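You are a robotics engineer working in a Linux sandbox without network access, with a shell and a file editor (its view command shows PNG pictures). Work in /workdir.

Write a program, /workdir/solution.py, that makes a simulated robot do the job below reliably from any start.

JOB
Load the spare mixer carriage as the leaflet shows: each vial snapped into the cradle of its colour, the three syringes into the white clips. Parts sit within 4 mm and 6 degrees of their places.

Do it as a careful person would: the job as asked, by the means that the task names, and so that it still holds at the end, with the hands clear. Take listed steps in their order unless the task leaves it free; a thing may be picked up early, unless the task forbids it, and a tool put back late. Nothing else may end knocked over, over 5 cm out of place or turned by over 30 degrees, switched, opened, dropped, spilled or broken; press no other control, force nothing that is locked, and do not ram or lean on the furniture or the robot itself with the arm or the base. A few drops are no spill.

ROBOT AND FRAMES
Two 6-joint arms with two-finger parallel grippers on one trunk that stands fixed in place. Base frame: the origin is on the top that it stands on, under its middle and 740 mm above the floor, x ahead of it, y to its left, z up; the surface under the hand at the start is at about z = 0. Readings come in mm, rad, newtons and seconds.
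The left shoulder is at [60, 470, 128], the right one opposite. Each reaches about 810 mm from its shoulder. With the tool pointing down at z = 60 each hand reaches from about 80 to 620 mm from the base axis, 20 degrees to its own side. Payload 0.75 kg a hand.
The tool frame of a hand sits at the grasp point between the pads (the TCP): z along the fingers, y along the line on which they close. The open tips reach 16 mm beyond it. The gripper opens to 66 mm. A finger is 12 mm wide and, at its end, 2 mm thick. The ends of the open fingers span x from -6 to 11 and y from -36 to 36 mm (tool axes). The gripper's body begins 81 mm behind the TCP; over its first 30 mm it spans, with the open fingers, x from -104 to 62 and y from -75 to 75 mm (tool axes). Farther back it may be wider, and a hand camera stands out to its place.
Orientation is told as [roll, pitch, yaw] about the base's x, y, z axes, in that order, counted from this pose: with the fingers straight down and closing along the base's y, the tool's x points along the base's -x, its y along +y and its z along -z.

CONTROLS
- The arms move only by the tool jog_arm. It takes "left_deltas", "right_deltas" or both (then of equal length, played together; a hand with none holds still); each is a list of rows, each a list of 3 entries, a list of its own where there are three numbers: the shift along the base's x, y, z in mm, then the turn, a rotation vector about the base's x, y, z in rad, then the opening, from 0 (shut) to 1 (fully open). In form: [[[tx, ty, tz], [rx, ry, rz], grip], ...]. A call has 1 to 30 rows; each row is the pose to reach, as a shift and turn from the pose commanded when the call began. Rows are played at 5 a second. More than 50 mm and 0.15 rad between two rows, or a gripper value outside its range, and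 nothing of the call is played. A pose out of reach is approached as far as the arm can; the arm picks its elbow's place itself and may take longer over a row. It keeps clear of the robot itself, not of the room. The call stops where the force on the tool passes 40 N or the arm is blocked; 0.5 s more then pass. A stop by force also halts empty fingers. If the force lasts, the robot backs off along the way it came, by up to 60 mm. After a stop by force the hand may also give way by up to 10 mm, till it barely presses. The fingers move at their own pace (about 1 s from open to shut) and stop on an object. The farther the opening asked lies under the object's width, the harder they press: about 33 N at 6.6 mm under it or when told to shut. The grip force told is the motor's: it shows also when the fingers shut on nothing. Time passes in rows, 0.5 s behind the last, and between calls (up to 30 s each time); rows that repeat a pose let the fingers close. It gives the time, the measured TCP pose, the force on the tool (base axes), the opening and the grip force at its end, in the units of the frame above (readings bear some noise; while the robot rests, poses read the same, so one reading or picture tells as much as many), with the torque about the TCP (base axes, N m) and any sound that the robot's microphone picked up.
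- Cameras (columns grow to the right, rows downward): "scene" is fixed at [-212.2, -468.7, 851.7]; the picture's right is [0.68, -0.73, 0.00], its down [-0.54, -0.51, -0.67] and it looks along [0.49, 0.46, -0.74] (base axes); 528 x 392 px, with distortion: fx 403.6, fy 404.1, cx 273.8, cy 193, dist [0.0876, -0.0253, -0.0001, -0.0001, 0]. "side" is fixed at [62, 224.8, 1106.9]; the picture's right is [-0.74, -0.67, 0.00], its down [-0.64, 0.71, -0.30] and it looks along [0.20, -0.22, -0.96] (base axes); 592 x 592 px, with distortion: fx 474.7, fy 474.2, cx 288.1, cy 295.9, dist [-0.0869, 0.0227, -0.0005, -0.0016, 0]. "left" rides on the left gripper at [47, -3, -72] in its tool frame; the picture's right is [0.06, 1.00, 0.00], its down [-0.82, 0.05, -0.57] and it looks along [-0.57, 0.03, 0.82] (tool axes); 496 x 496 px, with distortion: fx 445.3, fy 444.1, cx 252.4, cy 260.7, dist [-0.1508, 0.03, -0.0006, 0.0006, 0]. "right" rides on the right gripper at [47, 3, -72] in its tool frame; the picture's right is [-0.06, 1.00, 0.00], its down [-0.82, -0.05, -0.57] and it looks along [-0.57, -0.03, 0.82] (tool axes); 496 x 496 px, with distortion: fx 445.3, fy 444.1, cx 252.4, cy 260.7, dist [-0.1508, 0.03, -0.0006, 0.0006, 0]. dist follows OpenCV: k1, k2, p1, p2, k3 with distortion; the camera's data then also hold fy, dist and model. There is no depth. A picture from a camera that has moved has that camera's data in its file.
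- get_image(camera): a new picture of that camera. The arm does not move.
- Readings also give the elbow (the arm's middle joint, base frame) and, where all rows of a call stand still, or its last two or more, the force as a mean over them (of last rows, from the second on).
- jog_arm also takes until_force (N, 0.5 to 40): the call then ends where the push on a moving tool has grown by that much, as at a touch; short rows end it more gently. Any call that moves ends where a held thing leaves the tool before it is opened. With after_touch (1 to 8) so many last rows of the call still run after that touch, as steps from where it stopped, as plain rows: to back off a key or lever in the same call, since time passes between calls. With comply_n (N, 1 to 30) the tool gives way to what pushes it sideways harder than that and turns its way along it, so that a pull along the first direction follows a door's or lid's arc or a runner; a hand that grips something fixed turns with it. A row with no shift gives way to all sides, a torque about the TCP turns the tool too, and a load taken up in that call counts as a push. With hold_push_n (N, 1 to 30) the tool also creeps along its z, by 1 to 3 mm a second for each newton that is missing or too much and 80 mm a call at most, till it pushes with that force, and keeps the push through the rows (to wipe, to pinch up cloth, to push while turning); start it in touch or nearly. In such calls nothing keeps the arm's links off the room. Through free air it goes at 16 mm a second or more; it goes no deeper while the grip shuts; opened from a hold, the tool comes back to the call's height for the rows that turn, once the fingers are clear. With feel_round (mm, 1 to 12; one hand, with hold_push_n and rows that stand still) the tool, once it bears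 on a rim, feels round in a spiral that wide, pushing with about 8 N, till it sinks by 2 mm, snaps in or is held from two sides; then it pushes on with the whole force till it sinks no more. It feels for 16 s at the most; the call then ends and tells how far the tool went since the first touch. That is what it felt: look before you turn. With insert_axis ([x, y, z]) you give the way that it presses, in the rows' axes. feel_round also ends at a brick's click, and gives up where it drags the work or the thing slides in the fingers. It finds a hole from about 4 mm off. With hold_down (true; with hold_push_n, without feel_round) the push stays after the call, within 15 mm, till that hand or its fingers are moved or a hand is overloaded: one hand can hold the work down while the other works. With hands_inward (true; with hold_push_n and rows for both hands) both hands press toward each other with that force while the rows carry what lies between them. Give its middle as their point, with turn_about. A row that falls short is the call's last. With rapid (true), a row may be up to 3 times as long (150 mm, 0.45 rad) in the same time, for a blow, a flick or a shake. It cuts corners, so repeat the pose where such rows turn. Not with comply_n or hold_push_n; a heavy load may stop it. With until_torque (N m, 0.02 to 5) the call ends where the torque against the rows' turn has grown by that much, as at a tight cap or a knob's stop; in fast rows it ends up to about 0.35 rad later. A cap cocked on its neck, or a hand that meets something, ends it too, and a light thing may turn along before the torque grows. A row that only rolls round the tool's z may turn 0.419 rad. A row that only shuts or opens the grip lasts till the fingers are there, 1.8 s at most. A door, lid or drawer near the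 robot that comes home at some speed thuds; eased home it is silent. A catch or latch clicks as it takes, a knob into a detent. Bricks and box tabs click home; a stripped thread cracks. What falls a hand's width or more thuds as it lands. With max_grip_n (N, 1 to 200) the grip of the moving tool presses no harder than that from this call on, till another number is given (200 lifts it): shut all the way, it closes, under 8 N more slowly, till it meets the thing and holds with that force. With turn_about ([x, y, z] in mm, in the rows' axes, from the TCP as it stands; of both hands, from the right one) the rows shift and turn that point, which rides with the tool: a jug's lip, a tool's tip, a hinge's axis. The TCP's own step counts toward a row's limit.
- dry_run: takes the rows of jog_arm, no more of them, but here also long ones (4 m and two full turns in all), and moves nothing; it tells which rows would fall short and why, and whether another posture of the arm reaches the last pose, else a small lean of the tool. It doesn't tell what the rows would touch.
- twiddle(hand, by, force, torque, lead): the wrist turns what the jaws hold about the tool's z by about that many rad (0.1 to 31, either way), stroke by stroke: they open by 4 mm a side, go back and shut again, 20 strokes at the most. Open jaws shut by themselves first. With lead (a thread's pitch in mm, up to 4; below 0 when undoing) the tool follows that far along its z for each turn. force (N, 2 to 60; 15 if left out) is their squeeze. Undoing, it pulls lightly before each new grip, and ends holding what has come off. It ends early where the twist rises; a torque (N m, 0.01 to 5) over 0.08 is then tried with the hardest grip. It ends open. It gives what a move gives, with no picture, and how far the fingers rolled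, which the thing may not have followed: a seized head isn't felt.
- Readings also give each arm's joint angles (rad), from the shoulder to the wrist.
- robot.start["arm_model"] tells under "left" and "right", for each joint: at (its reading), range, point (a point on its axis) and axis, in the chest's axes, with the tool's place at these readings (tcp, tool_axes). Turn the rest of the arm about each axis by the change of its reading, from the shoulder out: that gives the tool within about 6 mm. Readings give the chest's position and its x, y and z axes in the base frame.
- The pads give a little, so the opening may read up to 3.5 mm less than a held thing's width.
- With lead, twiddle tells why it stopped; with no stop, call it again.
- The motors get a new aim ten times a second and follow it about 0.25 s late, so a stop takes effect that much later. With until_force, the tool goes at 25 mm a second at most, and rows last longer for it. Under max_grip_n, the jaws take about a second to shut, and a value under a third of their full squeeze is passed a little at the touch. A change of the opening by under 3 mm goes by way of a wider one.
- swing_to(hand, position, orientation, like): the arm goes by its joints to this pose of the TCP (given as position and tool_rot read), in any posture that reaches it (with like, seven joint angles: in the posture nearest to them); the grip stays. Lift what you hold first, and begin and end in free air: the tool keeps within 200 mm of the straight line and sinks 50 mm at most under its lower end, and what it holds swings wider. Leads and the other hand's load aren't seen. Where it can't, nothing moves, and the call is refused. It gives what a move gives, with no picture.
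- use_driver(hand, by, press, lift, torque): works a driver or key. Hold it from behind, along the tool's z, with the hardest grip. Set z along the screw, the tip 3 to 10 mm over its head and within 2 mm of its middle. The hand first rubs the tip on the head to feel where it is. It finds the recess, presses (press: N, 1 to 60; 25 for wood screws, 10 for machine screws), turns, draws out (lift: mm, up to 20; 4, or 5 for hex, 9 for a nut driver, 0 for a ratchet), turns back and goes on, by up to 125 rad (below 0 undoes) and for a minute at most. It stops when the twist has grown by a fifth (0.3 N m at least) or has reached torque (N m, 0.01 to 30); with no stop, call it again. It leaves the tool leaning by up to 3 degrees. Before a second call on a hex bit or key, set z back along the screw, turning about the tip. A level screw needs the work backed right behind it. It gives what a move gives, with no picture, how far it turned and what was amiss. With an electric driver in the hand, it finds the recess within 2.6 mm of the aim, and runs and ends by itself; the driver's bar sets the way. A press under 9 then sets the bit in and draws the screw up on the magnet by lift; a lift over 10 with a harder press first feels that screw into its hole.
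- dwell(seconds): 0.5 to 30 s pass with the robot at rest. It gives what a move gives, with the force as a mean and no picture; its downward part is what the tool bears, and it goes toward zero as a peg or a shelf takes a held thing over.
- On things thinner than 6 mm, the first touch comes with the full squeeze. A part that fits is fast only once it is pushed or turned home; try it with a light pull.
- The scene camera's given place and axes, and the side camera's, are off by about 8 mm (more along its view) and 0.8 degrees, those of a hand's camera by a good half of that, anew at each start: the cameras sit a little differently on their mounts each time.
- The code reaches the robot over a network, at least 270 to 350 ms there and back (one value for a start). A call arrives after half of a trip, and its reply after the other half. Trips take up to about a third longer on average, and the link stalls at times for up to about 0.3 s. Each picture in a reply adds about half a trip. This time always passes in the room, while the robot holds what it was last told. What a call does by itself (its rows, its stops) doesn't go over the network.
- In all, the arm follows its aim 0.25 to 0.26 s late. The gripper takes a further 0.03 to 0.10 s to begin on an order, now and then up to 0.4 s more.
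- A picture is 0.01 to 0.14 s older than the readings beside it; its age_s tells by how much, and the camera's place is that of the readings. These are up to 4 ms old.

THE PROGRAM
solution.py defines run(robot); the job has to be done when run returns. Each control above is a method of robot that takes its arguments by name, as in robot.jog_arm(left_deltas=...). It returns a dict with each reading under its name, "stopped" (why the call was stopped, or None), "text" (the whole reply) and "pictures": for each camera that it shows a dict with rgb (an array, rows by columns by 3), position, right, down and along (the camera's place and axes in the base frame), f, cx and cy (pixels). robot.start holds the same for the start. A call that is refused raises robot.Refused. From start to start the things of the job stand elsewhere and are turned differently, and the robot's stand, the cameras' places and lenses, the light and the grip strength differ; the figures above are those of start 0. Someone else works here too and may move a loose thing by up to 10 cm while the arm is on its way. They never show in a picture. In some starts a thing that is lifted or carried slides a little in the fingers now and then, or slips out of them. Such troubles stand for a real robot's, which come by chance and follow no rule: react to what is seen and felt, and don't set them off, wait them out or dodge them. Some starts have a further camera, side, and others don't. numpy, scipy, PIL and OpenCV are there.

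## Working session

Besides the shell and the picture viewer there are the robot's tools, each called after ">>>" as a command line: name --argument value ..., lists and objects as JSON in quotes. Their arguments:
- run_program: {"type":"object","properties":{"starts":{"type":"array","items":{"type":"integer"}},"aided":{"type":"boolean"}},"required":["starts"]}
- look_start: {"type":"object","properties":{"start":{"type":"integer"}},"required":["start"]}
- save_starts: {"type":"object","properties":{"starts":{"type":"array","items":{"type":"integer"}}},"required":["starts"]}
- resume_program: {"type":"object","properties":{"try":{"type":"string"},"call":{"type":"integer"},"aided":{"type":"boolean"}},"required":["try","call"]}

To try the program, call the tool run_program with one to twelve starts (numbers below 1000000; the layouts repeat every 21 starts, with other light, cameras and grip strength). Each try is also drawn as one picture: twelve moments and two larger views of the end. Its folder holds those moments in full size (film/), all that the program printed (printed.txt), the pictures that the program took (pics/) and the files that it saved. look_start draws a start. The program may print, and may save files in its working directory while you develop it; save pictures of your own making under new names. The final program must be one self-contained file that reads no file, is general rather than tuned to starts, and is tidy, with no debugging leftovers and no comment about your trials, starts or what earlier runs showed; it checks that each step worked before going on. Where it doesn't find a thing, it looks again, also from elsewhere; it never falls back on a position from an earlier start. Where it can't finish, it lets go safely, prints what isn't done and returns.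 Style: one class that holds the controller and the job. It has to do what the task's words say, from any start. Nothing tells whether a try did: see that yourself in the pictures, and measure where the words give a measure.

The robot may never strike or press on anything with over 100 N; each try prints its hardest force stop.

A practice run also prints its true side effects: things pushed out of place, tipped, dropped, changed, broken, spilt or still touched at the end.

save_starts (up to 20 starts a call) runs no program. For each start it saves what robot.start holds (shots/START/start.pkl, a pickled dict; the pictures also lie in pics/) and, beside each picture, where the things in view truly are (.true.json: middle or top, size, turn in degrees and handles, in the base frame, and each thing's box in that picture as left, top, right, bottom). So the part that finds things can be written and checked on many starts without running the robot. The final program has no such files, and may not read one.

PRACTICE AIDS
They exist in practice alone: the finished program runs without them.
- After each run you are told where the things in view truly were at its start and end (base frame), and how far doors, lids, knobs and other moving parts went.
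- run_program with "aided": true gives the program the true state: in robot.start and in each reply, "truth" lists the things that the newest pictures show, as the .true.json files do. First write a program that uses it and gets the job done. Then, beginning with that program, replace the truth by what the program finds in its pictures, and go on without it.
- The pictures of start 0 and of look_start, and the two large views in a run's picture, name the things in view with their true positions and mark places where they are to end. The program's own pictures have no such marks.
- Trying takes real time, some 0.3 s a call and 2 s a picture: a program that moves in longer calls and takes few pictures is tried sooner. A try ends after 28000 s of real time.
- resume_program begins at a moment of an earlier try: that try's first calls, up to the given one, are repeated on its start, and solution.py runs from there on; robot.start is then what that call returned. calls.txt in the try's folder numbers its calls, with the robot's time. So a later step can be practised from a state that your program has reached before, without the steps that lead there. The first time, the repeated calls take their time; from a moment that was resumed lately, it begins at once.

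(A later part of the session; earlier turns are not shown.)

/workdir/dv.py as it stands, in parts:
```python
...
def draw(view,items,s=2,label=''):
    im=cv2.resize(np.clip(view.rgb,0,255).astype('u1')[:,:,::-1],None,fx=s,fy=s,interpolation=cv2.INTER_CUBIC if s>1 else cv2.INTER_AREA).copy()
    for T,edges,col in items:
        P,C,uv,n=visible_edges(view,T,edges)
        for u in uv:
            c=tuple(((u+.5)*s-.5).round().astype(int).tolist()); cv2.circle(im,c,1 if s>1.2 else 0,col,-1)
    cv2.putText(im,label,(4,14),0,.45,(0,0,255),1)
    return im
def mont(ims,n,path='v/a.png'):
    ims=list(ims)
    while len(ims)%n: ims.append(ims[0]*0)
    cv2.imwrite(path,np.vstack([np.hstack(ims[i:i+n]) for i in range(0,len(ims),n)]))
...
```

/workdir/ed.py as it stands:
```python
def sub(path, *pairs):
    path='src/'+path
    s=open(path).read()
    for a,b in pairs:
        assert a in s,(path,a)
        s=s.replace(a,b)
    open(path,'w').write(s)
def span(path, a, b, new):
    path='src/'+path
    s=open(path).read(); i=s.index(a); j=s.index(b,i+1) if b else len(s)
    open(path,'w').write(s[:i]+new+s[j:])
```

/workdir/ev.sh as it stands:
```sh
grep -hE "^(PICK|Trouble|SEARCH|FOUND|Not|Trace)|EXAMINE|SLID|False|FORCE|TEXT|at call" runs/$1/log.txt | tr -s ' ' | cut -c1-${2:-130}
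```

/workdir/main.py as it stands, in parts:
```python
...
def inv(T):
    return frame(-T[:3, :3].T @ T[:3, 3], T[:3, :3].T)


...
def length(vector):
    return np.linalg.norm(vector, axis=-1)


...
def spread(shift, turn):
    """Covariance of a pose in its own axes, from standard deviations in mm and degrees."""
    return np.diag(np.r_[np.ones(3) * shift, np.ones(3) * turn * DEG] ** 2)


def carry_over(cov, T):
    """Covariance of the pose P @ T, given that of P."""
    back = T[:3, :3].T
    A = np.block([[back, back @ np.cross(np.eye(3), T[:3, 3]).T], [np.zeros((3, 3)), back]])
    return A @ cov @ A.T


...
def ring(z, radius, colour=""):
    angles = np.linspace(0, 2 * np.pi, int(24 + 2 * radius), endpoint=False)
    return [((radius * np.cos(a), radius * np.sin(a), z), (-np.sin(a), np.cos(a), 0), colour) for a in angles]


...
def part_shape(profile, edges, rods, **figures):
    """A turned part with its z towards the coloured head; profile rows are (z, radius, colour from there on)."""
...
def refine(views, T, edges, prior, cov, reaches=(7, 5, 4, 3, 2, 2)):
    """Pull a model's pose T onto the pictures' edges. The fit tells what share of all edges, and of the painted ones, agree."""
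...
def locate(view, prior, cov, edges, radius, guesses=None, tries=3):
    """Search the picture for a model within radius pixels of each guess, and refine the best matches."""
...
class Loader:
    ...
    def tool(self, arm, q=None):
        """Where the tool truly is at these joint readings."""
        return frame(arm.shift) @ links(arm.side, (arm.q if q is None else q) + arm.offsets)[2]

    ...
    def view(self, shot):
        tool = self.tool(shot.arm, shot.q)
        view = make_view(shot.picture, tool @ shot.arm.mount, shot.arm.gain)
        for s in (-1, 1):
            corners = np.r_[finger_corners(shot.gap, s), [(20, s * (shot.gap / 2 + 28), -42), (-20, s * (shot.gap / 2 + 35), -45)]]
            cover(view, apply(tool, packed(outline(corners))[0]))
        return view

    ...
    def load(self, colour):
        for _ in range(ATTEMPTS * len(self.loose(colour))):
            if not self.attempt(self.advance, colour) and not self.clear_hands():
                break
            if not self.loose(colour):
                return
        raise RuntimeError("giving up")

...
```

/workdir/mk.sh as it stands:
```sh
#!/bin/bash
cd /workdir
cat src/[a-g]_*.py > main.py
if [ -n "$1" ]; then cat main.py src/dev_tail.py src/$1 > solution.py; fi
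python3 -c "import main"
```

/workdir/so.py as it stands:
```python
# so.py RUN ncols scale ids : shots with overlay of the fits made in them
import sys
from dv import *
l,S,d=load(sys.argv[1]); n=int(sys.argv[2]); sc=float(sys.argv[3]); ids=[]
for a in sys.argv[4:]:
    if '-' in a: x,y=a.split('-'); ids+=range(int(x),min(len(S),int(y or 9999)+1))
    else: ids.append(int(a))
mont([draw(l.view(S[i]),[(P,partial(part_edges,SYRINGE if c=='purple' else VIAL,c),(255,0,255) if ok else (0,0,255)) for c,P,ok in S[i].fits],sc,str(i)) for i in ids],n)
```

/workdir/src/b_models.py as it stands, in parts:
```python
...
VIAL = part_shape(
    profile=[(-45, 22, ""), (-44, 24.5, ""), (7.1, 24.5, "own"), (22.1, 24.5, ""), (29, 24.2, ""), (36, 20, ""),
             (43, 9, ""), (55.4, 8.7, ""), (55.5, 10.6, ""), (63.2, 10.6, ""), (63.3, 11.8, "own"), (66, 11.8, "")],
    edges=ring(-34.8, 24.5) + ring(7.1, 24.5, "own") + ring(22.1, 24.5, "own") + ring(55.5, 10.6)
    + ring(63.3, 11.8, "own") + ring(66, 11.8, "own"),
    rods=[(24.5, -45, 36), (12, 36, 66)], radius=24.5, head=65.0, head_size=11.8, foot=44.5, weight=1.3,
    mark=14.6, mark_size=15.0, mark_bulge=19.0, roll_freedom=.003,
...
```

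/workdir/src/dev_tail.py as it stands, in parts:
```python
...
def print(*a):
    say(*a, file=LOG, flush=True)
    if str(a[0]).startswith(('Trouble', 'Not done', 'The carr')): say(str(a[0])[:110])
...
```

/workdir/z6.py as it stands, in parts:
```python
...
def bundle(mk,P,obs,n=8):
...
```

View /workdir/v/a.png

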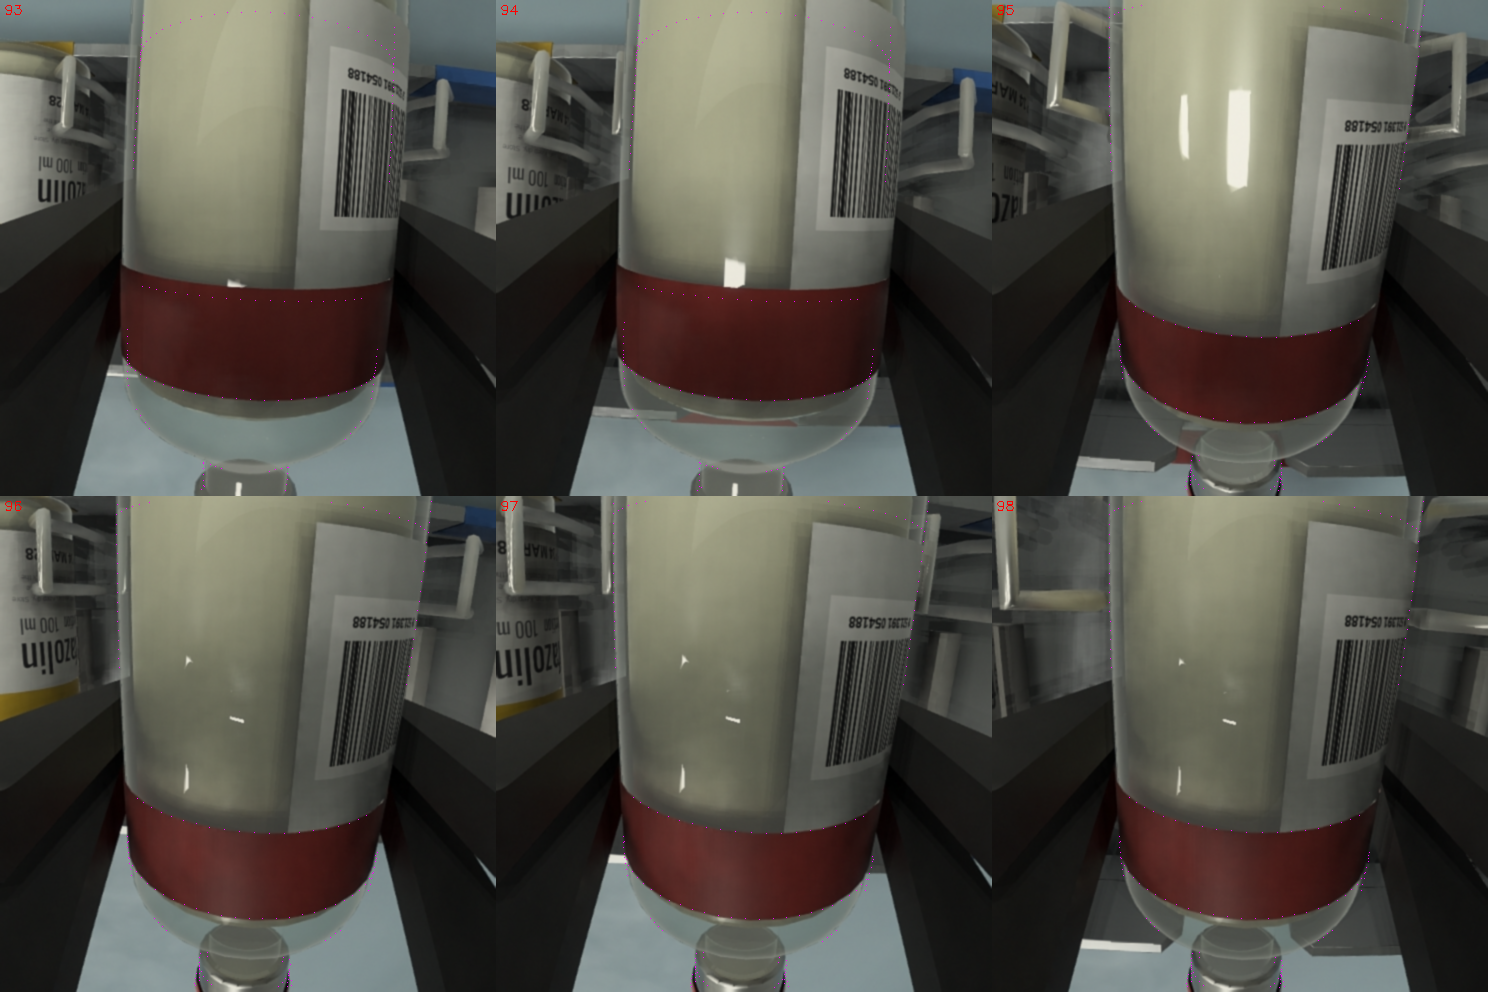

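```bash
cd /workdir && python3 so.py 011_start2 2 1.8 92 94 97 114; sed -n '/PICK red vial \[139/,/PICK blue/p' runs/011_start2/log.txt | tr -s ' ' | cut -c1-150 | head -70
```

```text
PICK red vial [139. 100. 55.] left seat 0 28 0.0 open 66.0 room 41 67 score -3 call 390 shot 108
 391 left to [105. 130. 99.] err [-0.1 0. -0.2] F [-0.9, 0.5, -0.6] gap 66.3 t 820.4
 shot 108 call 392 left [104. 130. 99.] gap 66.3
 resight red vial True sh 0.66 pt 0.89 su 149 moved [-0.8 3.4 -4.7 1.4 0.6 0. ]
 393 left to [124. 116. 66.] err [-0.6 0.2 -1.3] F [-0.1, -1.2, -2.0] gap 66.3 t 823.4
 shot 109 call 394 left [123. 117. 65.] gap 66.3
 resight red vial True sh 0.59 pt 0.78 su 157 moved [ 0.3 -1.1 0.2 -1.4 -1.3 0. ]
 395 left to [140. 102. 43.] err [-0.8 -0.8 -0.2] F [-0.4, -1.0, -1.1] gap 66.3 t 826.3
 397 left to [139. 101. 98.] err [-0.7 -1.4 1.3] F [-0.5, -0.6, -0.3] gap 47.6 t 831.0
 399 left to [328. 30. 123.] err [-1.8 2.1 1.1] F [-0.8, 1.5, -1.6] gap 47.6 t 841.6
 shot 110 call 400 left [326. 32. 124.] gap 47.6
 hold True sh 0.46 pt 0.57 su 84 [ 1.6 0.3 -3. 0.3 -0.3 0. ] seat 49.6
 401 left to [325. 30. 110.] err [-0.4 0.4 -1.3] F [0.5, -1.6, -1.6] gap 47.6 t 844.1
 402 left to [325. 30. 110.] err [ 0.2 1. -1. ] F [-0.2, 0.3, -2.6] gap 47.6 t 845.5
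 403 left to [325. 30. 110.] err [-0.7 0.8 -0.6] F [-0.1, 0.5, -2.5] gap 47.6 t 846.9
 shot 111 call 404 left [324. 31. 109.] gap 47.6
 hold True sh 0.46 pt 0.64 su 84 [-0.1 -0. 0.1 -0. -0.4 -0. ] seat 34.6
 405 left to [325. 30. 100.] err [ 1.2 -0.1 3.8] F [0.3, -0.9, 1.6] gap 47.6 t 849.6
 406 left to [325. 30. 100.] err [1. 0.1 3.9] F [-2.2, 2.6, -0.3] gap 47.6 t 851.6
 407 left to [325. 30. 74.] err [ 0.6 -0.1 1.2] F [-0.3, -0.3, -2.0] gap 47.6 t 854.4
 press (0, 0, -8) [0.7 0.5 0.6]
 410 left to [327. 30. 74.] err [ 1. -0.3 0.2] F [1.1, -0.5, -1.9] gap 47.6 t 859.0
 press (6, 0, -1.5) [1.6 0. 0.4]
 shot 112 call 413 left [329. 30. 75.] gap 47.6
 hold True sh 0.53 pt 0.67 su 93 [-0.4 -0.1 0. 0.3 -1.6 0. ] seat 1.9
 415 left to [330. 30. 128.] err [-0.5 0.5 3.4] F [-0.9, 2.1, -0.4] gap 57.7 t 866.6
 416 left to [330. 30. 128.] err [0.2 0.5 0.5] F [-1.5, 1.9, -1.2] gap 57.7 t 868.1
 shot 113 call 418 left [331. 31. 129.] gap 65.9
 resight red vial True sh 0.56 pt 0.72 su 174 moved [ 1. 0.3 0.4 -0.3 1.1 0. ] SEAT [-0.4 0.1 -1.9 -0.3 -0.3 -0. ] 1.9
 419 left to [349. 336. 199.] err [ 2. -0.9 1.5] F [1.0, -0.9, -0.3] gap 65.9 t 876.6
 shot 114 call 420 left [352. 336. 201.] gap 65.9
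 resight blue vial True sh 0.55 pt 0.70 su 166 moved [ 0.3 -0.3 -1. 0.4 0.4 0. ]
PICK blue vial [410. 301. 55.] left seat 0 28 0.0 open 66.0 room 40 58 score -2 call 420 shot 115
```

View /workdir/v/a.png

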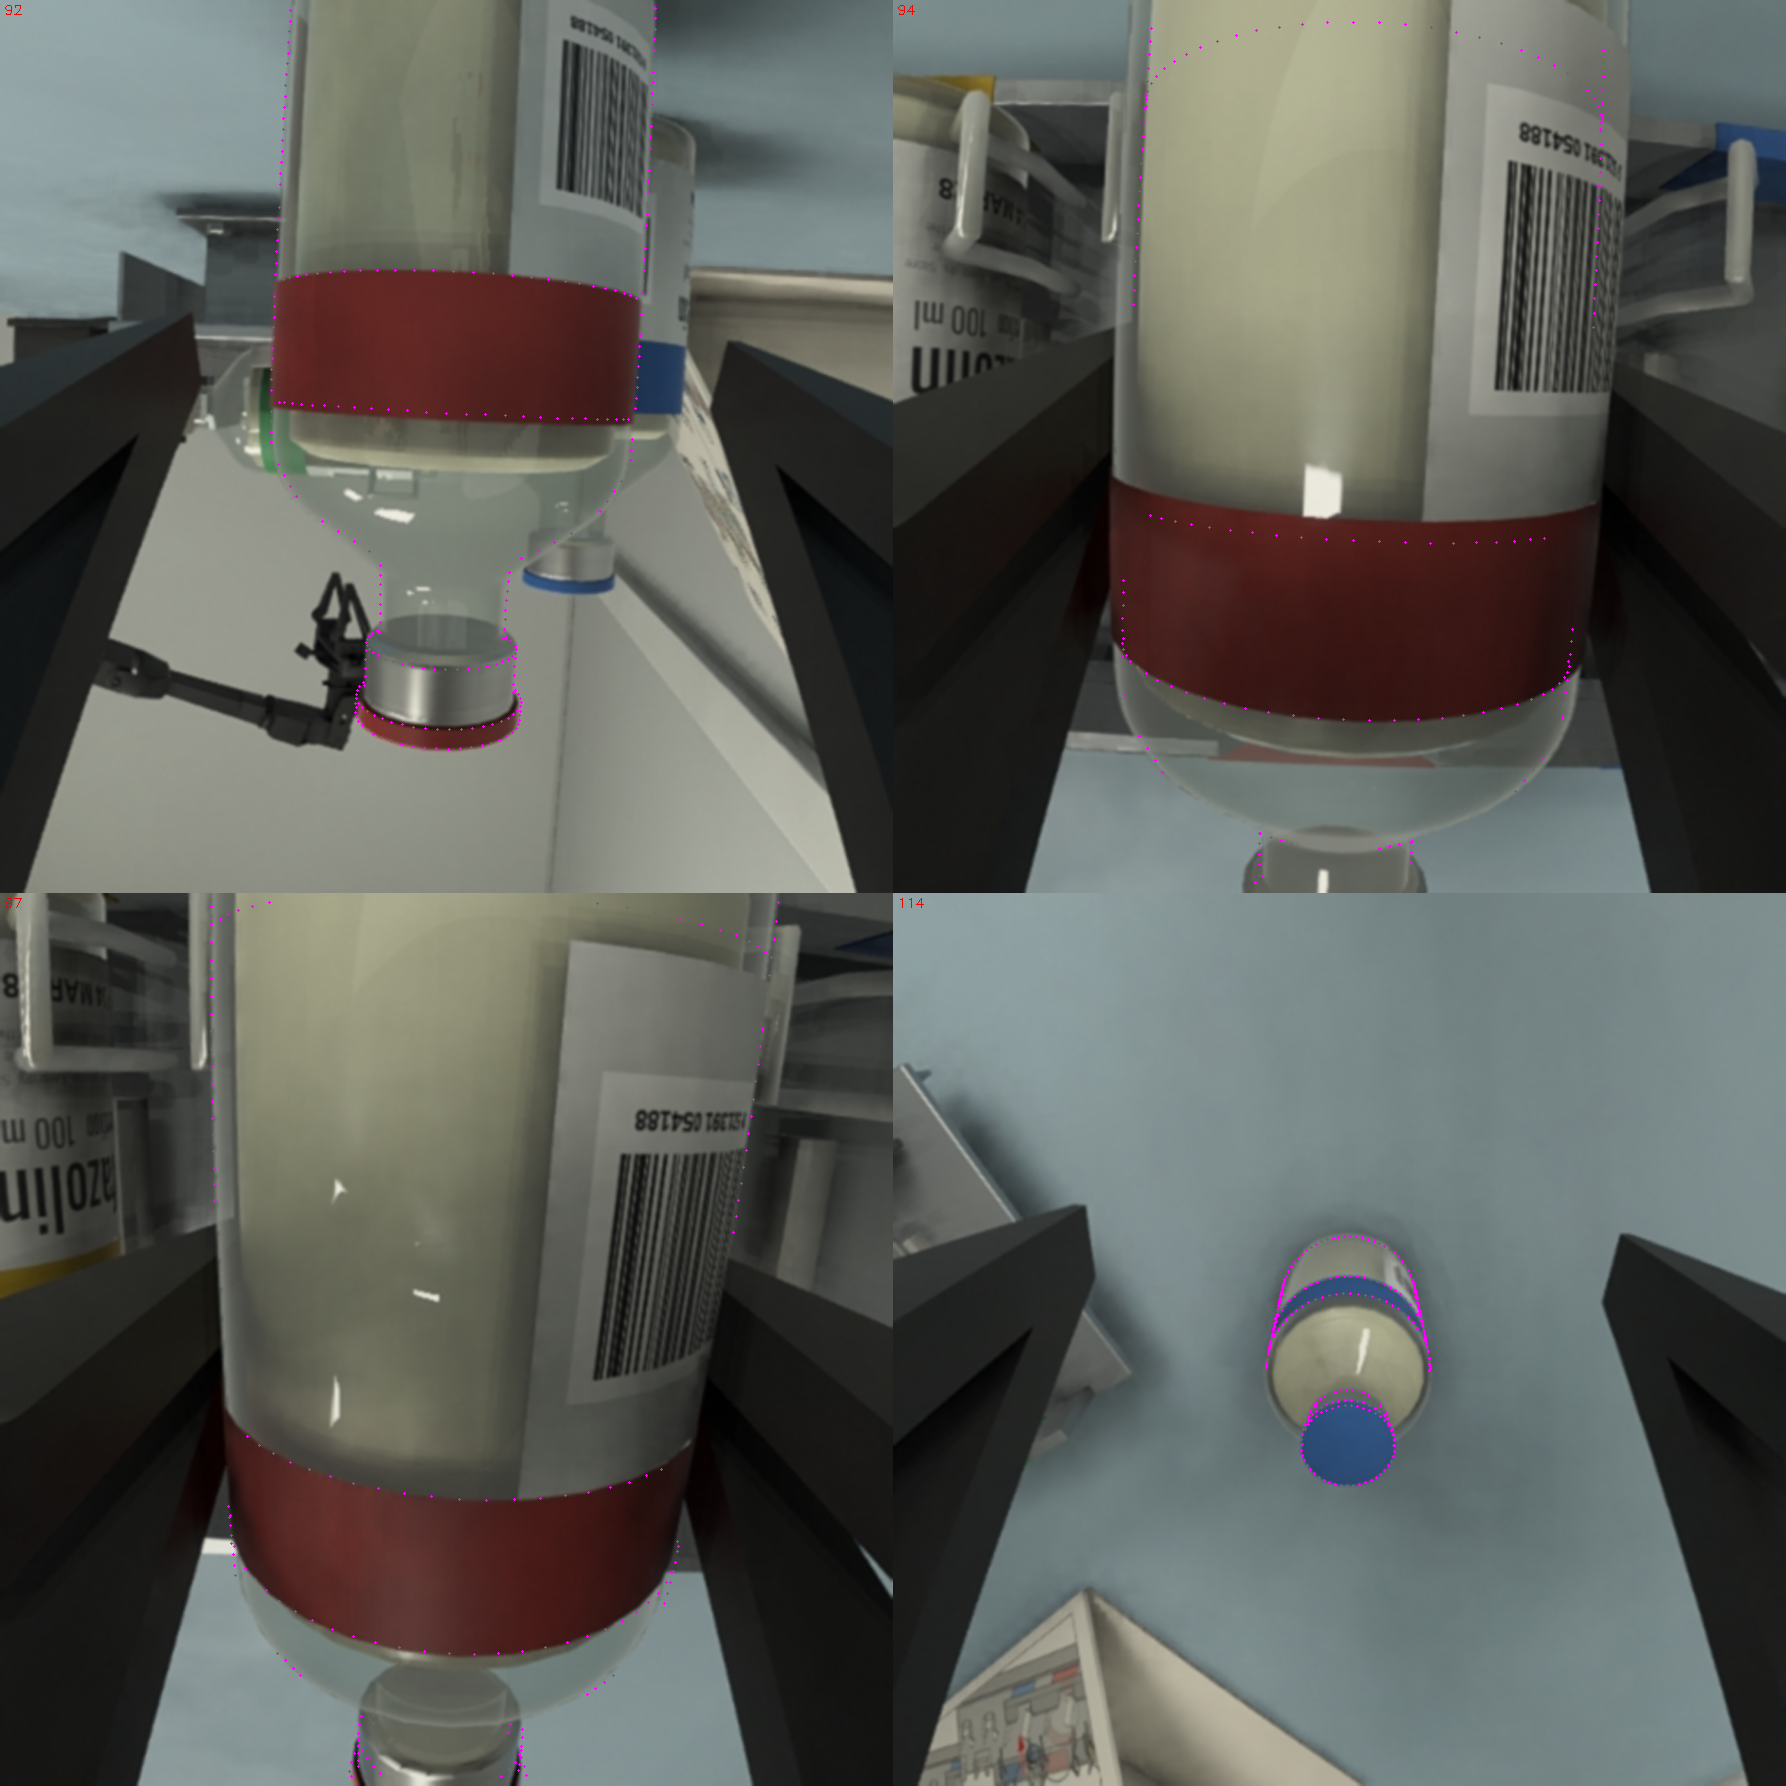

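```bash
cd /workdir && python3 - <<'E'
import json,glob
for f in glob.glob('shots/2/pics/*.true.json')[:2]:
    for t in json.load(open(f))['things']:
        if 'vial' in t['name'] or 'syringe' in t['name'] or 'green' in t['name'] or 'first' in t['name']: print(t)
E
cat z6.py; grep -h "^  cal" runs/011_start*/log.txt | awk 'NR%12==0'; ls shots
```

```text
{'name': 'green-capped vial', 'centre': [190.0, 421.0, 55.0], 'size': [49.0, 49.0, 111.0], 'yaw': 8.0, 'tilt': 0, 'foot_top_z': [0.0, 111.0], 'box': [119, 249, 146, 276]}
{'name': 'yellow-capped vial', 'centre': [210.0, 123.0, 55.0], 'size': [49.0, 49.0, 111.0], 'yaw': -179.0, 'tilt': 0, 'foot_top_z': [0.0, 111.0], 'box': [224, 280, 245, 306]}
{'name': 'red-capped vial', 'centre': [381.0, 385.0, 55.0], 'size': [49.0, 49.0, 111.0], 'yaw': 43.0, 'tilt': 0, 'foot_top_z': [0.0, 111.0], 'box': [162, 197, 186, 223]}
{'name': 'blue-capped vial', 'centre': [415.0, 300.0, 55.0], 'size': [49.0, 49.0, 111.0], 'yaw': 85.0, 'tilt': 0, 'foot_top_z': [0.0, 111.0], 'box': [195, 194, 217, 223]}
{'name': 'diluent syringe', 'centre': [307.0, -269.0, 9.0], 'size': [31.0, 17.0, 144.0], 'yaw': -93.0, 'tilt': 90, 'foot_top_z': [0.0, 17.0], 'box': [372, 289, 394, 337]}
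{'name': 'diluent syringe', 'centre': [432.0, -360.0, 9.0], 'size': [31.0, 17.0, 144.0], 'yaw': -93.0, 'tilt': 90, 'foot_top_z': [0.0, 17.0], 'box': [417, 260, 436, 307]}
{'name': 'diluent syringe', 'centre': [258.0, -420.0, 9.0], 'size': [31.0, 17.0, 144.0], 'yaw': -103.0, 'tilt': 90, 'foot_top_z': [0.0, 17.0], 'box': [417, 325, 446, 372]}
{'name': 'green cradle right clip', 'centre': [366.0, 156.0, 82.0], 'moves': 'turns', 'axis': [1.0, 0.0, 0.0], 'pivot': [366.0, 155.0, 53.0], 'now': -0.0, 'shut_open': [0.0, 14.0], 'box': [241, 226, 247, 240]}
{'name': 'green cradle left clip', 'centre': [366.0, 210.0, 82.0], 'moves': 'turns', 'axis': [-1.0, 0.0, 0.0], 'pivot': [366.0, 211.0, 53.0], 'now': -0.0, 'shut_open': [0.0, 14.0], 'box': [223, 219, 229, 234]}
{'name': 'green-capped vial', 'centre': [190.0, 421.0, 55.0], 'size': [49.0, 49.0, 111.0], 'yaw': 8.0, 'tilt': 0, 'foot_top_z': [0.0, 111.0], 'box': [174, 128, 189, 157]}
{'name': 'yellow-capped vial', 'centre': [210.0, 123.0, 55.0], 'size': [49.0, 49.0, 111.0], 'yaw': -179.0, 'tilt': 0, 'foot_top_z': [0.0, 111.0], 'box': [213, 167, 228, 198]}
{'name': 'red-capped vial', 'centre': [381.0, 385.0, 55.0], 'size': [49.0, 49.0, 111.0], 'yaw': 43.0, 'tilt': 0, 'foot_top_z': [0.0, 111.0], 'box': [223, 119, 236, 147]}
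{'name': 'blue-capped vial', 'centre': [415.0, 300.0, 55.0], 'size': [49.0, 49.0, 111.0], 'yaw': 85.0, 'tilt': 0, 'foot_top_z': [0.0, 111.0], 'box': [241, 127, 254, 154]}
{'name': 'diluent syringe', 'centre': [307.0, -269.0, 9.0], 'size': [31.0, 17.0, 144.0], 'yaw': -93.0, 'tilt': 90, 'foot_top_z': [0.0, 17.0], 'box': [284, 240, 325, 260]}
{'name': 'diluent syringe', 'centre': [432.0, -360.0, 9.0], 'size': [31.0, 17.0, 144.0], 'yaw': -93.0, 'tilt': 90, 'foot_top_z': [0.0, 17.0], 'box': [334, 242, 375, 262]}
{'name': 'diluent syringe', 'centre': [258.0, -420.0, 9.0], 'size': [31.0, 17.0, 144.0], 'yaw': -103.0, 'tilt': 90, 'foot_top_z': [0.0, 17.0], 'box': [295, 280, 342, 296]}
{'name': 'green cradle right clip', 'centre': [366.0, 156.0, 82.0], 'moves': 'turns', 'axis': [1.0, 0.0, 0.0], 'pivot': [366.0, 155.0, 53.0], 'now': -0.0, 'shut_open': [0.0, 14.0], 'box': [251, 152, 257, 165]}
{'name': 'green cradle left clip', 'centre': [366.0, 210.0, 82.0], 'moves': 'turns', 'axis': [-1.0, 0.0, 0.0], 'pivot': [366.0, 211.0, 53.0], 'now': -0.0, 'shut_open': [0.0, 14.0], 'box': [244, 144, 250, 157]}
# refine part dimensions over many views
from dv import *
import sys
def vial(g):
    return part_shape([(-45,22,''),(-44,g.R,''),(g.b0,g.R,'own'),(g.b1,g.R,''),(29,g.r29,''),(36,g.r36,''),(43,g.r43,''),(g.c0-.1,g.rn,''),(g.c0,g.rc,''),(g.k0-.1,g.rc,''),(g.k0,g.rk,'own'),(g.k1,g.rk,'')],
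      ring(g.l0,g.R)+ring(g.b0,g.R,'own')+ring(g.b1,g.R,'own')+ring(g.c0,g.rc)+ring(g.k0,g.rk,'own')+ring(g.k1,g.rk,'own'),[(1,0,1)])
PV=dict(R=24.55,b0=6.9,b1=22.9,r29=24,r36=19,r43=9,rn=8.5,c0=55.1,rc=10.55,k0=62.6,k1=65.5,rk=11.55,l0=-36)
def syr(g):
    F=[(-g.fx,-g.fy),(-g.fx,g.fy),(-g.wx,g.wy),(g.wx,g.wy),(g.fx,g.fy),(g.fx,-g.fy),(g.wx,-g.wy),(-g.wx,-g.wy)]
    return part_shape([(g.d0,g.rd,''),(g.d1,g.rd,''),(g.d1+.1,g.rp,''),(-1.3,g.rp,''),(-1.2,g.R,''),(g.t0,g.R,''),(g.t1,g.rn,''),(g.k0-.1,g.rn,''),(g.k0,g.rk,'own'),(97,g.rm,'own'),(g.k1,g.re,'')],
      ring(g.d0,g.rd)+ring(g.d1,g.rd)+ring(g.k0,g.rk,'own')+ring(g.k1,g.re,'own')+outline([(x,y,-g.ft) for x,y in F],pitch=1)+outline([(x,y,g.ft) for x,y in F],pitch=1),[(1,0,1)])
PS=dict(d0=-43,d1=-41,rd=8.55,rp=6.2,R=8.55,t0=75.5,t1=83.1,rn=4.7,k0=88.1,rk=5.55,rm=5.3,k1=101.4,re=3.55,fx=8.5,fy=9.1,wx=4.1,wy=15.5,ft=1.2)
def bundle(mk,P,obs,n=8):
    ks=list(P); P0=dict(P)
    for it in range(n):
        sh=mk(Bag(**P)); shs=[mk(Bag(**{**P,k:P[k]+1e-4})) for k in ks]; A=np.eye(len(ks))*3; b=3*np.array([P0[k]-P[k] for k in ks],float); tot=0
        for o in obs:
            v,col,prior,cov,T=o; e=partial(part_edges,sh,col); pts,C,uv,nn=visible_edges(v,T,e)
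            oth=[visible_edges(v,T,partial(part_edges,s,col))[0] for s in shs]
            if len(pts)<12 or any(len(x)!=len(pts) for x in oth): continue
            off,m=edge_offsets(v,uv,nn,C,5 if it<3 else 3); J=edge_jacobian(v,T,pts,nn); K=np.stack([((x-pts)*J[:,:3]).sum(1)/1e-4 for x in oth],1)
            w=m/(1+(off/(2.5 if it<3 else 1))**2)**2; St=np.linalg.inv(cov)*8; Hi=np.linalg.inv(J.T@(J*w[:,None])+St); Bm=J.T@(K*w[:,None]); g=J.T@(w*off)-St@unstep(inv(prior)@T)
            A+=K.T@(K*w[:,None])-Bm.T@Hi@Bm; b+=K.T@(w*off)-Bm.T@Hi@g; o.append((Hi,Bm,g)); tot+=w.sum()
        dd=np.linalg.solve(A,b); P={k:P[k]+x for k,x in zip(ks,dd)}
        for o in obs:
            if len(o)>5: Hi,Bm,g=o.pop(); o[4]=o[4]@step(Hi@(g-Bm@dd))
        print(round(tot),end=' ')
    print({k:round(float(x),2) for k,x in P.items()})
if __name__=='__main__':
    OV=[];OS=[]
    for k in (0,1,6,19):
        l,S,d=load(f'007_start{k}'); car,TR=truth(k); G=l.carriage@inv(car)
        for s in S:
            if s.id%10<2: continue
            v=l.view(s)
            for col,P in TR:
                sy=col=='purple'; cov=spread((1,1.5,1.5),(1,.3,.3)) if sy else spread((1,1,.7),.2)
                if length(apply(inv(v.camera),(G@P)[:3,3]))>480: continue
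                f=fit_part(v,Bag(colour=col,shape=SYRINGE if sy else VIAL),G@P,cov,6)
                if f and f.share>.35 and f.support>110: (OS if sy else OV).append([v,col,inv(v.camera)@G@P,cov,f.T])
            v.ridges={}
    print(len(OV),len(OS)); bundle(vial,PV,OV); bundle(syr,PS,OS)
  cal [366.74  80.67   0.     0.     0.    -0.23] 
  cal [361.67 184.4    0.     0.     0.     0.29] 
  cal [414.71  80.28   0.     0.     0.    -0.26] 
  cal [415.5  132.18   0.     0.     0.    -0.08] 
  cal [370.71 183.48   0.     0.     0.    -0.47] 
  cal [419.01 233.9    0.     0.     0.    -0.11] 
0
1
10
11
12
13
14
15
16
17
18
19
2
3
4
5
6
7
8
9
```

```bash
cd /workdir && cat > z7.py <<'E'
from z6 import *
def vial(g):
    R=24.5
    return part_shape([(-45,22,''),(-44,g.Rg,''),(g.b0-.1,g.Rg,''),(g.b0,R,'own'),(g.b1,R,''),(g.b1+.1,g.Rg,''),(27,g.r27,''),(32,g.r32,''),(36,g.r36,''),(39,g.r39,''),(43,g.r43,''),(g.c0-.1,g.rn,''),(g.c0,g.rc,''),(g.k0-.1,g.rc,''),(g.k0,g.rk,'own'),(66,g.rk,'')],
      ring(g.l0,R)+ring(g.b0,R,'own')+ring(g.b1,R,'own')+ring(g.c0,g.rc)+ring(g.k0,g.rk,'own')+ring(66,g.rk,'own'),[(1,0,1)])
PV=dict(Rg=24.4,b0=7.1,b1=22.3,r27=24.3,r32=22.8,r36=20,r39=15.5,r43=9,rn=8.5,c0=55.1,rc=10.55,k0=63.2,rk=11.55,l0=-34.8)
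OV=[]
for k in range(1,7):
    l,S,d=load(f'011_start{k}')
    for s in S:
        for c,P,ok in s.fits:
            if c=='purple' or not ok or s.held: continue
            cam=l.tool(s.arm,s.q)@s.arm.mount
            if length(cam[:3,3]-P[:3,3])>175: continue
            v=l.view(s); v.paint={c:v.paint[c]}
            OV.append([v,c,P,spread(6,(4,4,.1)),P])
print(len(OV)); bundle(vial,PV,OV,12)
E
time python3 z7.py
```

```text
136
21918 25460 25620 21119 21354 21434 21393 21517 21539 21560 21574 21397 {'Rg': 24.45, 'b0': 6.35, 'b1': 22.14, 'r27': 24.36, 'r32': 23.39, 'r36': 20.0, 'r39': 15.91, 'r43': 8.87, 'rn': 8.23, 'c0': 54.62, 'rc': 10.61, 'k0': 62.78, 'rk': 11.4, 'l0': -34.75}
real	0m25.619s
user	0m24.766s
sys	0m0.801s
```

```bash
cd /workdir && python3 - <<'E'
from ed import *
span('b_models.py','    profile=[(-45, 22','    rods=[(24.5','''    profile=[(-45, 22, ""), (-44, 24.5, ""), (6.35, 24.5, "own"), (22.15, 24.5, ""), (27, 24.35, ""), (32, 23.4, ""),
             (36, 20, ""), (39, 15.9, ""), (43, 8.9, ""), (54.5, 8.2, ""), (54.6, 10.6, ""), (62.7, 10.6, ""),
             (62.8, 11.4, "own"), (66, 11.4, "")],
    edges=ring(-34.75, 24.5) + ring(6.35, 24.5, "own") + ring(22.15, 24.5, "own") + ring(54.6, 10.6)
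    + ring(62.8, 11.4, "own") + ring(66, 11.4, "own"),
''')
E
./mk.sh; cat > z8.py <<'E'
from dv import *
import sys
l,S,d=load(sys.argv[1]); ims=[]
for i in map(int,sys.argv[2:]):
    s=S[i]; v=l.view(s); c,P,ok=s.fits[0]; e=partial(part_edges,VIAL,c)
    f=refine([v],P,e,P,spread(6,(4,4,.1)))
    g=locate(v,l.carriage,carry_over(spread(3,1),inv(l.tool(s.arm,s.q))@l.carriage),carriage_edges,20)
    print(i,(inv(l.carriage)@f.pose)[:3,3],(inv(g.pose)@f.pose)[:3,3],(inv(g.pose)@f.pose)[:3,2],f.share,g.share)
    ims.append(draw(v,[(f.pose,e,(255,0,255)),(g.pose,carriage_edges,(0,255,0))],1.8,str(i)))
mont(ims,2)
E
python3 z8.py 011_start2 113 $(grep -B1 "resight blue.*SEAT" runs/011_start2/log.txt | grep shot | tail -1 | awk '{print $2}')
```

```text
113 [ -27.76 -154.07   74.9 ] [ -27.92 -154.27   74.98] [-1. -0. -0.] 0.706568601853427 0.31103083834362383
175 [ -32.18 -231.36   74.88] [ -32.2  -231.05   74.79] [-1. -0.  0.] 0.6917468516867163 0.2856133154235953
```

View /workdir/v/a.png

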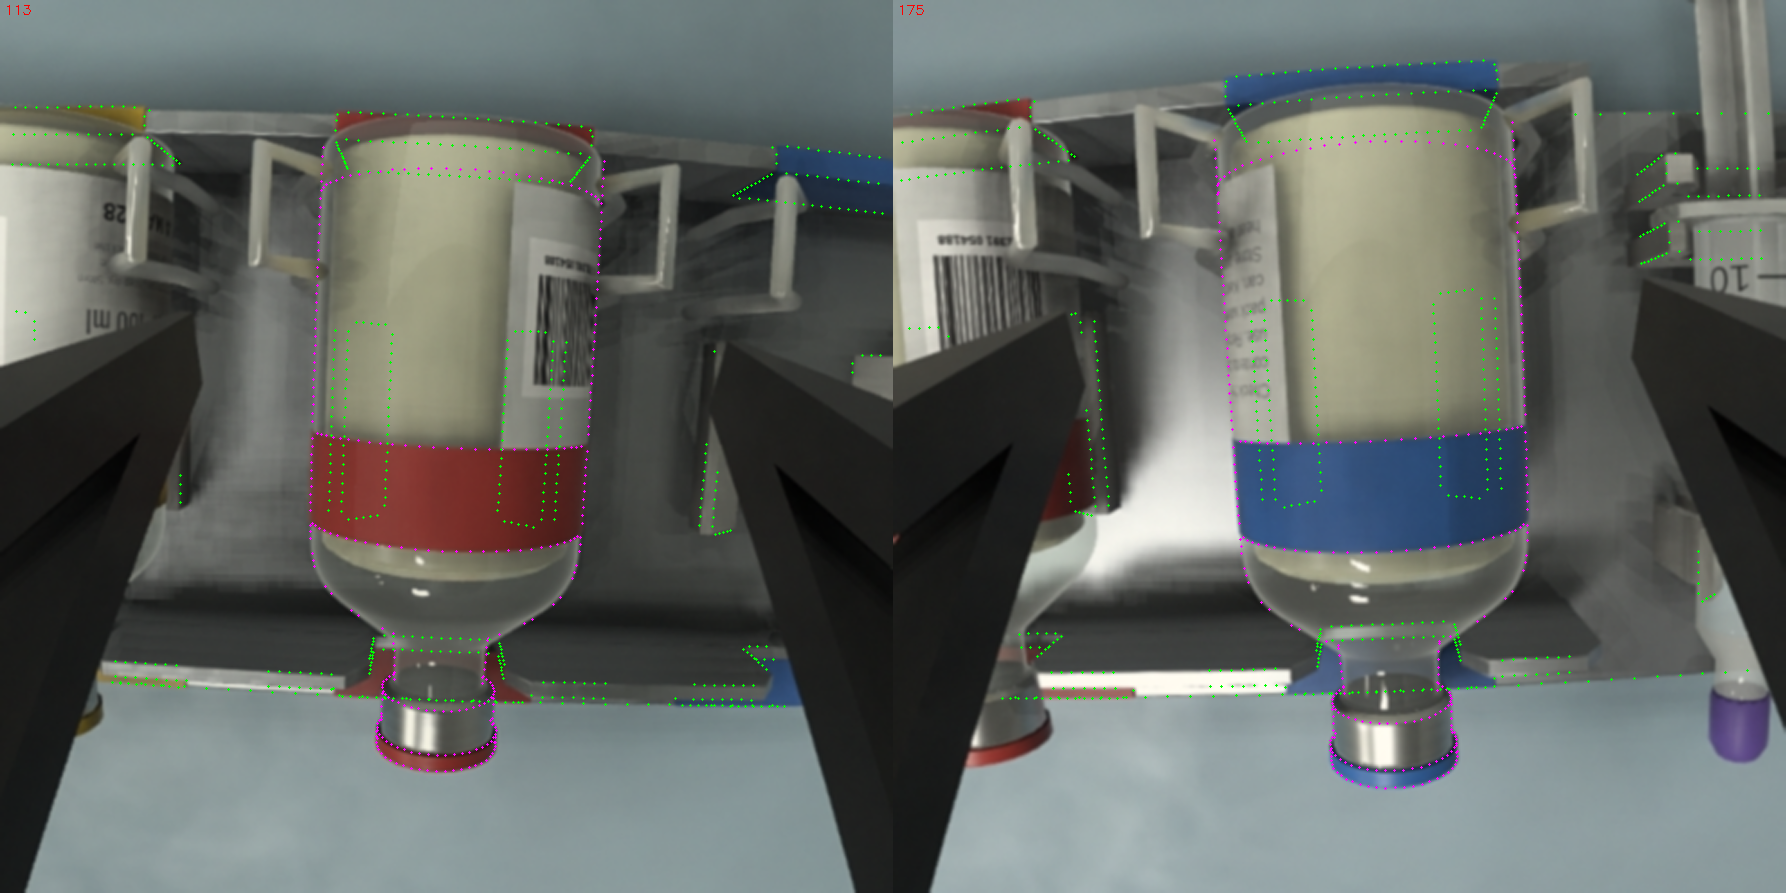

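```bash
cd /workdir && grep -n "6.35" src/b_models.py && cp -r src src_011 && for i in 4 5 6; do echo == $i; ./ev.sh 011_start$i 120 | grep -v FORCE; done
```

```text
100:    profile=[(-45, 22, ""), (-44, 24.5, ""), (6.35, 24.5, "own"), (22.15, 24.5, ""), (27, 24.35, ""), (32, 23.4, ""),
103:    edges=ring(-34.75, 24.5) + ring(6.35, 24.5, "own") + ring(22.15, 24.5, "own") + ring(54.6, 10.6)
== 4
PICK green vial [508. 299. 55.] left seat 0 28 0.0 open 66.0 room 37 72 score -3 call 74 shot 33
PICK yellow vial [ 487. -116. 55.] right seat 0 35 0.0 open 66.0 room 14 58 score -13 call 107 shot 42
PICK red vial [257. 251. 55.] left seat 0 28 0.0 open 66.0 room 44 60 score -2 call 139 shot 50
 hold True sh 0.51 pt 0.61 su 101 [ 1.7 -0.2 -0.1 0.7 15.5 0. ] SLID seat 17.0
PICK blue vial [386. 397. 55.] left [220. 260.] 24 90 0.0 open 66.0 room 73 68 score -18 call 190 shot 60
PICK blue vial [221. 261. 55.] right seat 0 28 0.0 open 66.0 room 65 69 score -6 call 208 shot 65
 hold True sh 0.65 pt 0.71 su 88 [ 1.6 -0.3 0.1 -0.2 15.1 0.2] SLID seat 17.1
PICK syringe [ 360. -382. 8.] right seat 28 0 0 open 40.0 room 27 50 score -3 call 263 shot 78
PICK syringe [ 276. -269. 8.] right seat 28 15 0 open 40.0 room 30 63 score -6 call 291 shot 86
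 at call 302 shot 88 [array([ 275., -281., 101.])]
Trouble: the right arm was stopped: stopped in row 5 (right hand): the force on the tool passed its limit at 40 N (the r
 hold False sh 0.17 pt 0.00 su 37 [0. 0. 0. 0. 0. 0.] seat 126.7
 at call 306 shot 89 [array([ 275., -280., 138.])]
Trouble: the right arm was stopped: stopped in row 5 (right hand): the force on the tool passed its limit at 40 N (the r
 hold False sh 0.14 pt 0.00 su 34 [0. 0. 0. 0. 0. 0.] seat 137.6
 at call 310 shot 90 [array([ 215., -263., 171.])]
Trouble: the right arm was stopped: stopped in row 7 (right hand): the held thing left the tool; the commanded pose is n
SEARCH syringe
 EXAMINE [ 169. -230. 7.] True sh 0.51 pt 0.59 su 563
FOUND syringe [ 236. -242. 9.] [-0.99 0.16 0. ] roll -0.01
PICK syringe [ 236. -242. 8.] right seat 28 0 0 open 40.0 room 41 50 score -1 call 323 shot 95
PICK syringe [ 373. -484. 8.] right seat 28 0 0 open 40.0 room 56 50 score -8 call 351 shot 102
== 5
PICK green vial [249. 123. 55.] left [300. 380.] 24 90 0.0 open 66.0 room 17 70 score -22 call 75 shot 34
PICK green vial [299. 382. 55.] left seat 0 28 0.0 open 66.0 room 42 19 score -6 call 99 shot 42
 hold True sh 0.53 pt 0.57 su 96 [ 1.7 -0.1 -0.6 0.1 15. 0.2] SLID seat 17.5
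PICK yellow vial [155. 172. 55.] left seat 0 28 0.0 open 66.0 room 41 68 score -2 call 144 shot 53
PICK red vial [556. 349. 55.] left seat 0 28 0.0 open 66.0 room 45 64 score -2 call 175 shot 61
 hold True sh 0.65 pt 0.72 su 54 [ 8.3 -0.1 -54.1 0.1 -8.7 0. ] SLID seat 63.1
 at call 184 shot 64 [array([333., 30., 121.])]
Trouble: the red vial has slid too far in the fingers
PICK red vial [141. 140. 55.] left seat 0 28 0.0 open 66.0 room 49 64 score -2 call 201 shot 69
 hold True sh 0.54 pt 0.58 su 100 [ 1.6 -0.2 -0.3 0.6 16.4 0.1] SLID seat 18.1
PICK blue vial [414. 253. 55.] left seat 0 28 0.0 open 66.0 room 27 54 score -4 call 243 shot 79
PICK syringe [ 479. -445. 8.] right seat 28 0 0 open 40.0 room 51 48 score -1 call 280 shot 88
PICK syringe [ 458. -288. 8.] right seat 28 0 0 open 40.0 room 35 50 score -2 call 307 shot 96
 hold True sh 0.46 pt 0.66 su 115 [ 1.2 -0.2 -0.9 -0.3 -0.6 5.5] SLID seat 48.9
PICK syringe [ 246. -278. 8.] right seat 28 28 0 open 40.0 room 22 70 score -9 call 331 shot 103
 hold False sh 0.48 pt 0.13 su 115 [0. 0. 0. 0. 0. 0.] seat 49.7
 at call 341 shot 106 [array([ 329., -214., 128.])]
Trouble: the syringe cannot be made out in the hand
 hold False sh 0.49 pt 0.12 su 115 [0. 0. 0. 0. 0. 0.] seat 50.0
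 hold False sh 0.35 pt 0.08 su 85 [0. 0. 0. 0. 0. 0.] seat 175.3
 hold False sh 0.48 pt 0.04 su 115 [0. 0. 0. 0. 0. 0.] seat 179.5
PICK syringe [ 461. -339. 8.] right seat 28 0 0 open 40.0 room 50 50 score -1 call 357 shot 110
== 6
PICK green vial [220. 426. 55.] left seat 4 20 0.0 open 66.0 room 17 8 score -25 call 74 shot 33
PICK yellow vial [562. 329. 55.] left seat 0 35 0.0 open 66.0 room 14 22 score -14 call 109 shot 41
 hold True sh 0.50 pt 0.69 su 104 [ -1.2 -0.5 -15.8 -0.4 0.8 0. ] SLID seat 50.2
 hold True sh 0.54 pt 0.58 su 111 [-0.6 0.9 1.6 0.8 17.1 0.1] SLID seat 16.2
 hold True sh 0.55 pt 0.60 su 105 [-3.9 -0.1 1.5 0. 17.7 -0. ] SLID seat 16.1
PICK red vial [505. 460. 55.] left seat 0 28 0.0 open 66.0 room 44 67 score -2 call 166 shot 54
PICK blue vial [254. 223. 55.] left seat 0 28 0.0 open 66.0 room 44 61 score -2 call 194 shot 61
 hold True sh 0.43 pt 0.46 su 99 [ 5.5 0.2 3.3 0.2 10.4 -0. ] SLID seat 12.2
 hold True sh 0.45 pt 0.43 su 99 [-4.1 -0.1 -1.5 -0.2 18.3 -0. ] SLID seat 15.6
 at call 233 shot 69 [array([391., 2., 89.])]
Trouble: the blue vial has slid too far in the fingers
 hold True sh 0.47 pt 0.47 su 92 [-3.5 0. 3.1 0.1 2. -0. ] SLID seat 225.0
PICK blue vial [181. 105. 24.] left seat 0 28 0.0 open 66.0 room 37 61 score -2 call 247 shot 73
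 hold True sh 0.45 pt 0.52 su 98 [ 3.2 -0.5 2.3 -0.5 13.1 0.1] SLID seat 13.4
 hold True sh 0.47 pt 0.44 su 99 [-1.1 0.1 0.3 1.3 18.2 0.2] SLID seat 15.1
 at call 288 shot 82 [array([389., 2., 88.])]
Trouble: the blue vial has slid too far in the fingers
PICK blue vial [181. 95. 24.] left seat 0 28 0.0 open 66.0 room 29 61 score -3 call 302 shot 86
 hold True sh 0.41 pt 0.37 su 96 [ 1.3 -0.8 0.5 -1.1 17.8 0.1] SLID seat 14.9
 hold True sh 0.47 pt 0.47 su 89 [-1.5 -0.2 2.4 0.4 18.5 0.2] SLID seat 18.9
 at call 341 shot 94 [array([390., 1., 91.])]
Trouble: the blue vial has slid too far in the fingers
PICK blue vial [181. 98. 24.] left seat 0 28 0.0 open 66.0 room 31 61 score -3 call 355 shot 98
 hold True sh 0.48 pt 0.49 su 115 [ 0.7 -0.4 1.9 0.3 19.4 0.2] SLID seat 13.8
PICK syringe [ 276. -370. 8.] right seat 28 0 0 open 40.0 room 40 42 score -1 call 411 shot 111
 hold True sh 0.45 pt 0.65 su 118 [ 0.9 0.2 0.4 0.2 -0.5 5.9] SLID seat 50.8
PICK syringe [ 509. -292. 8.] right seat 28 0 0 open 40.0 room 45 46 score -5 call 447 shot 120
 hold True sh 0.47 pt 0.61 su 119 [-0.6 0.1 -1.5 0. -0.4 4.4] SLID seat 50.9
PICK syringe [ 321. -238. 8.] right seat 28 28 0 open 40.0 room 19 70 score -13 call 481 shot 127
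```

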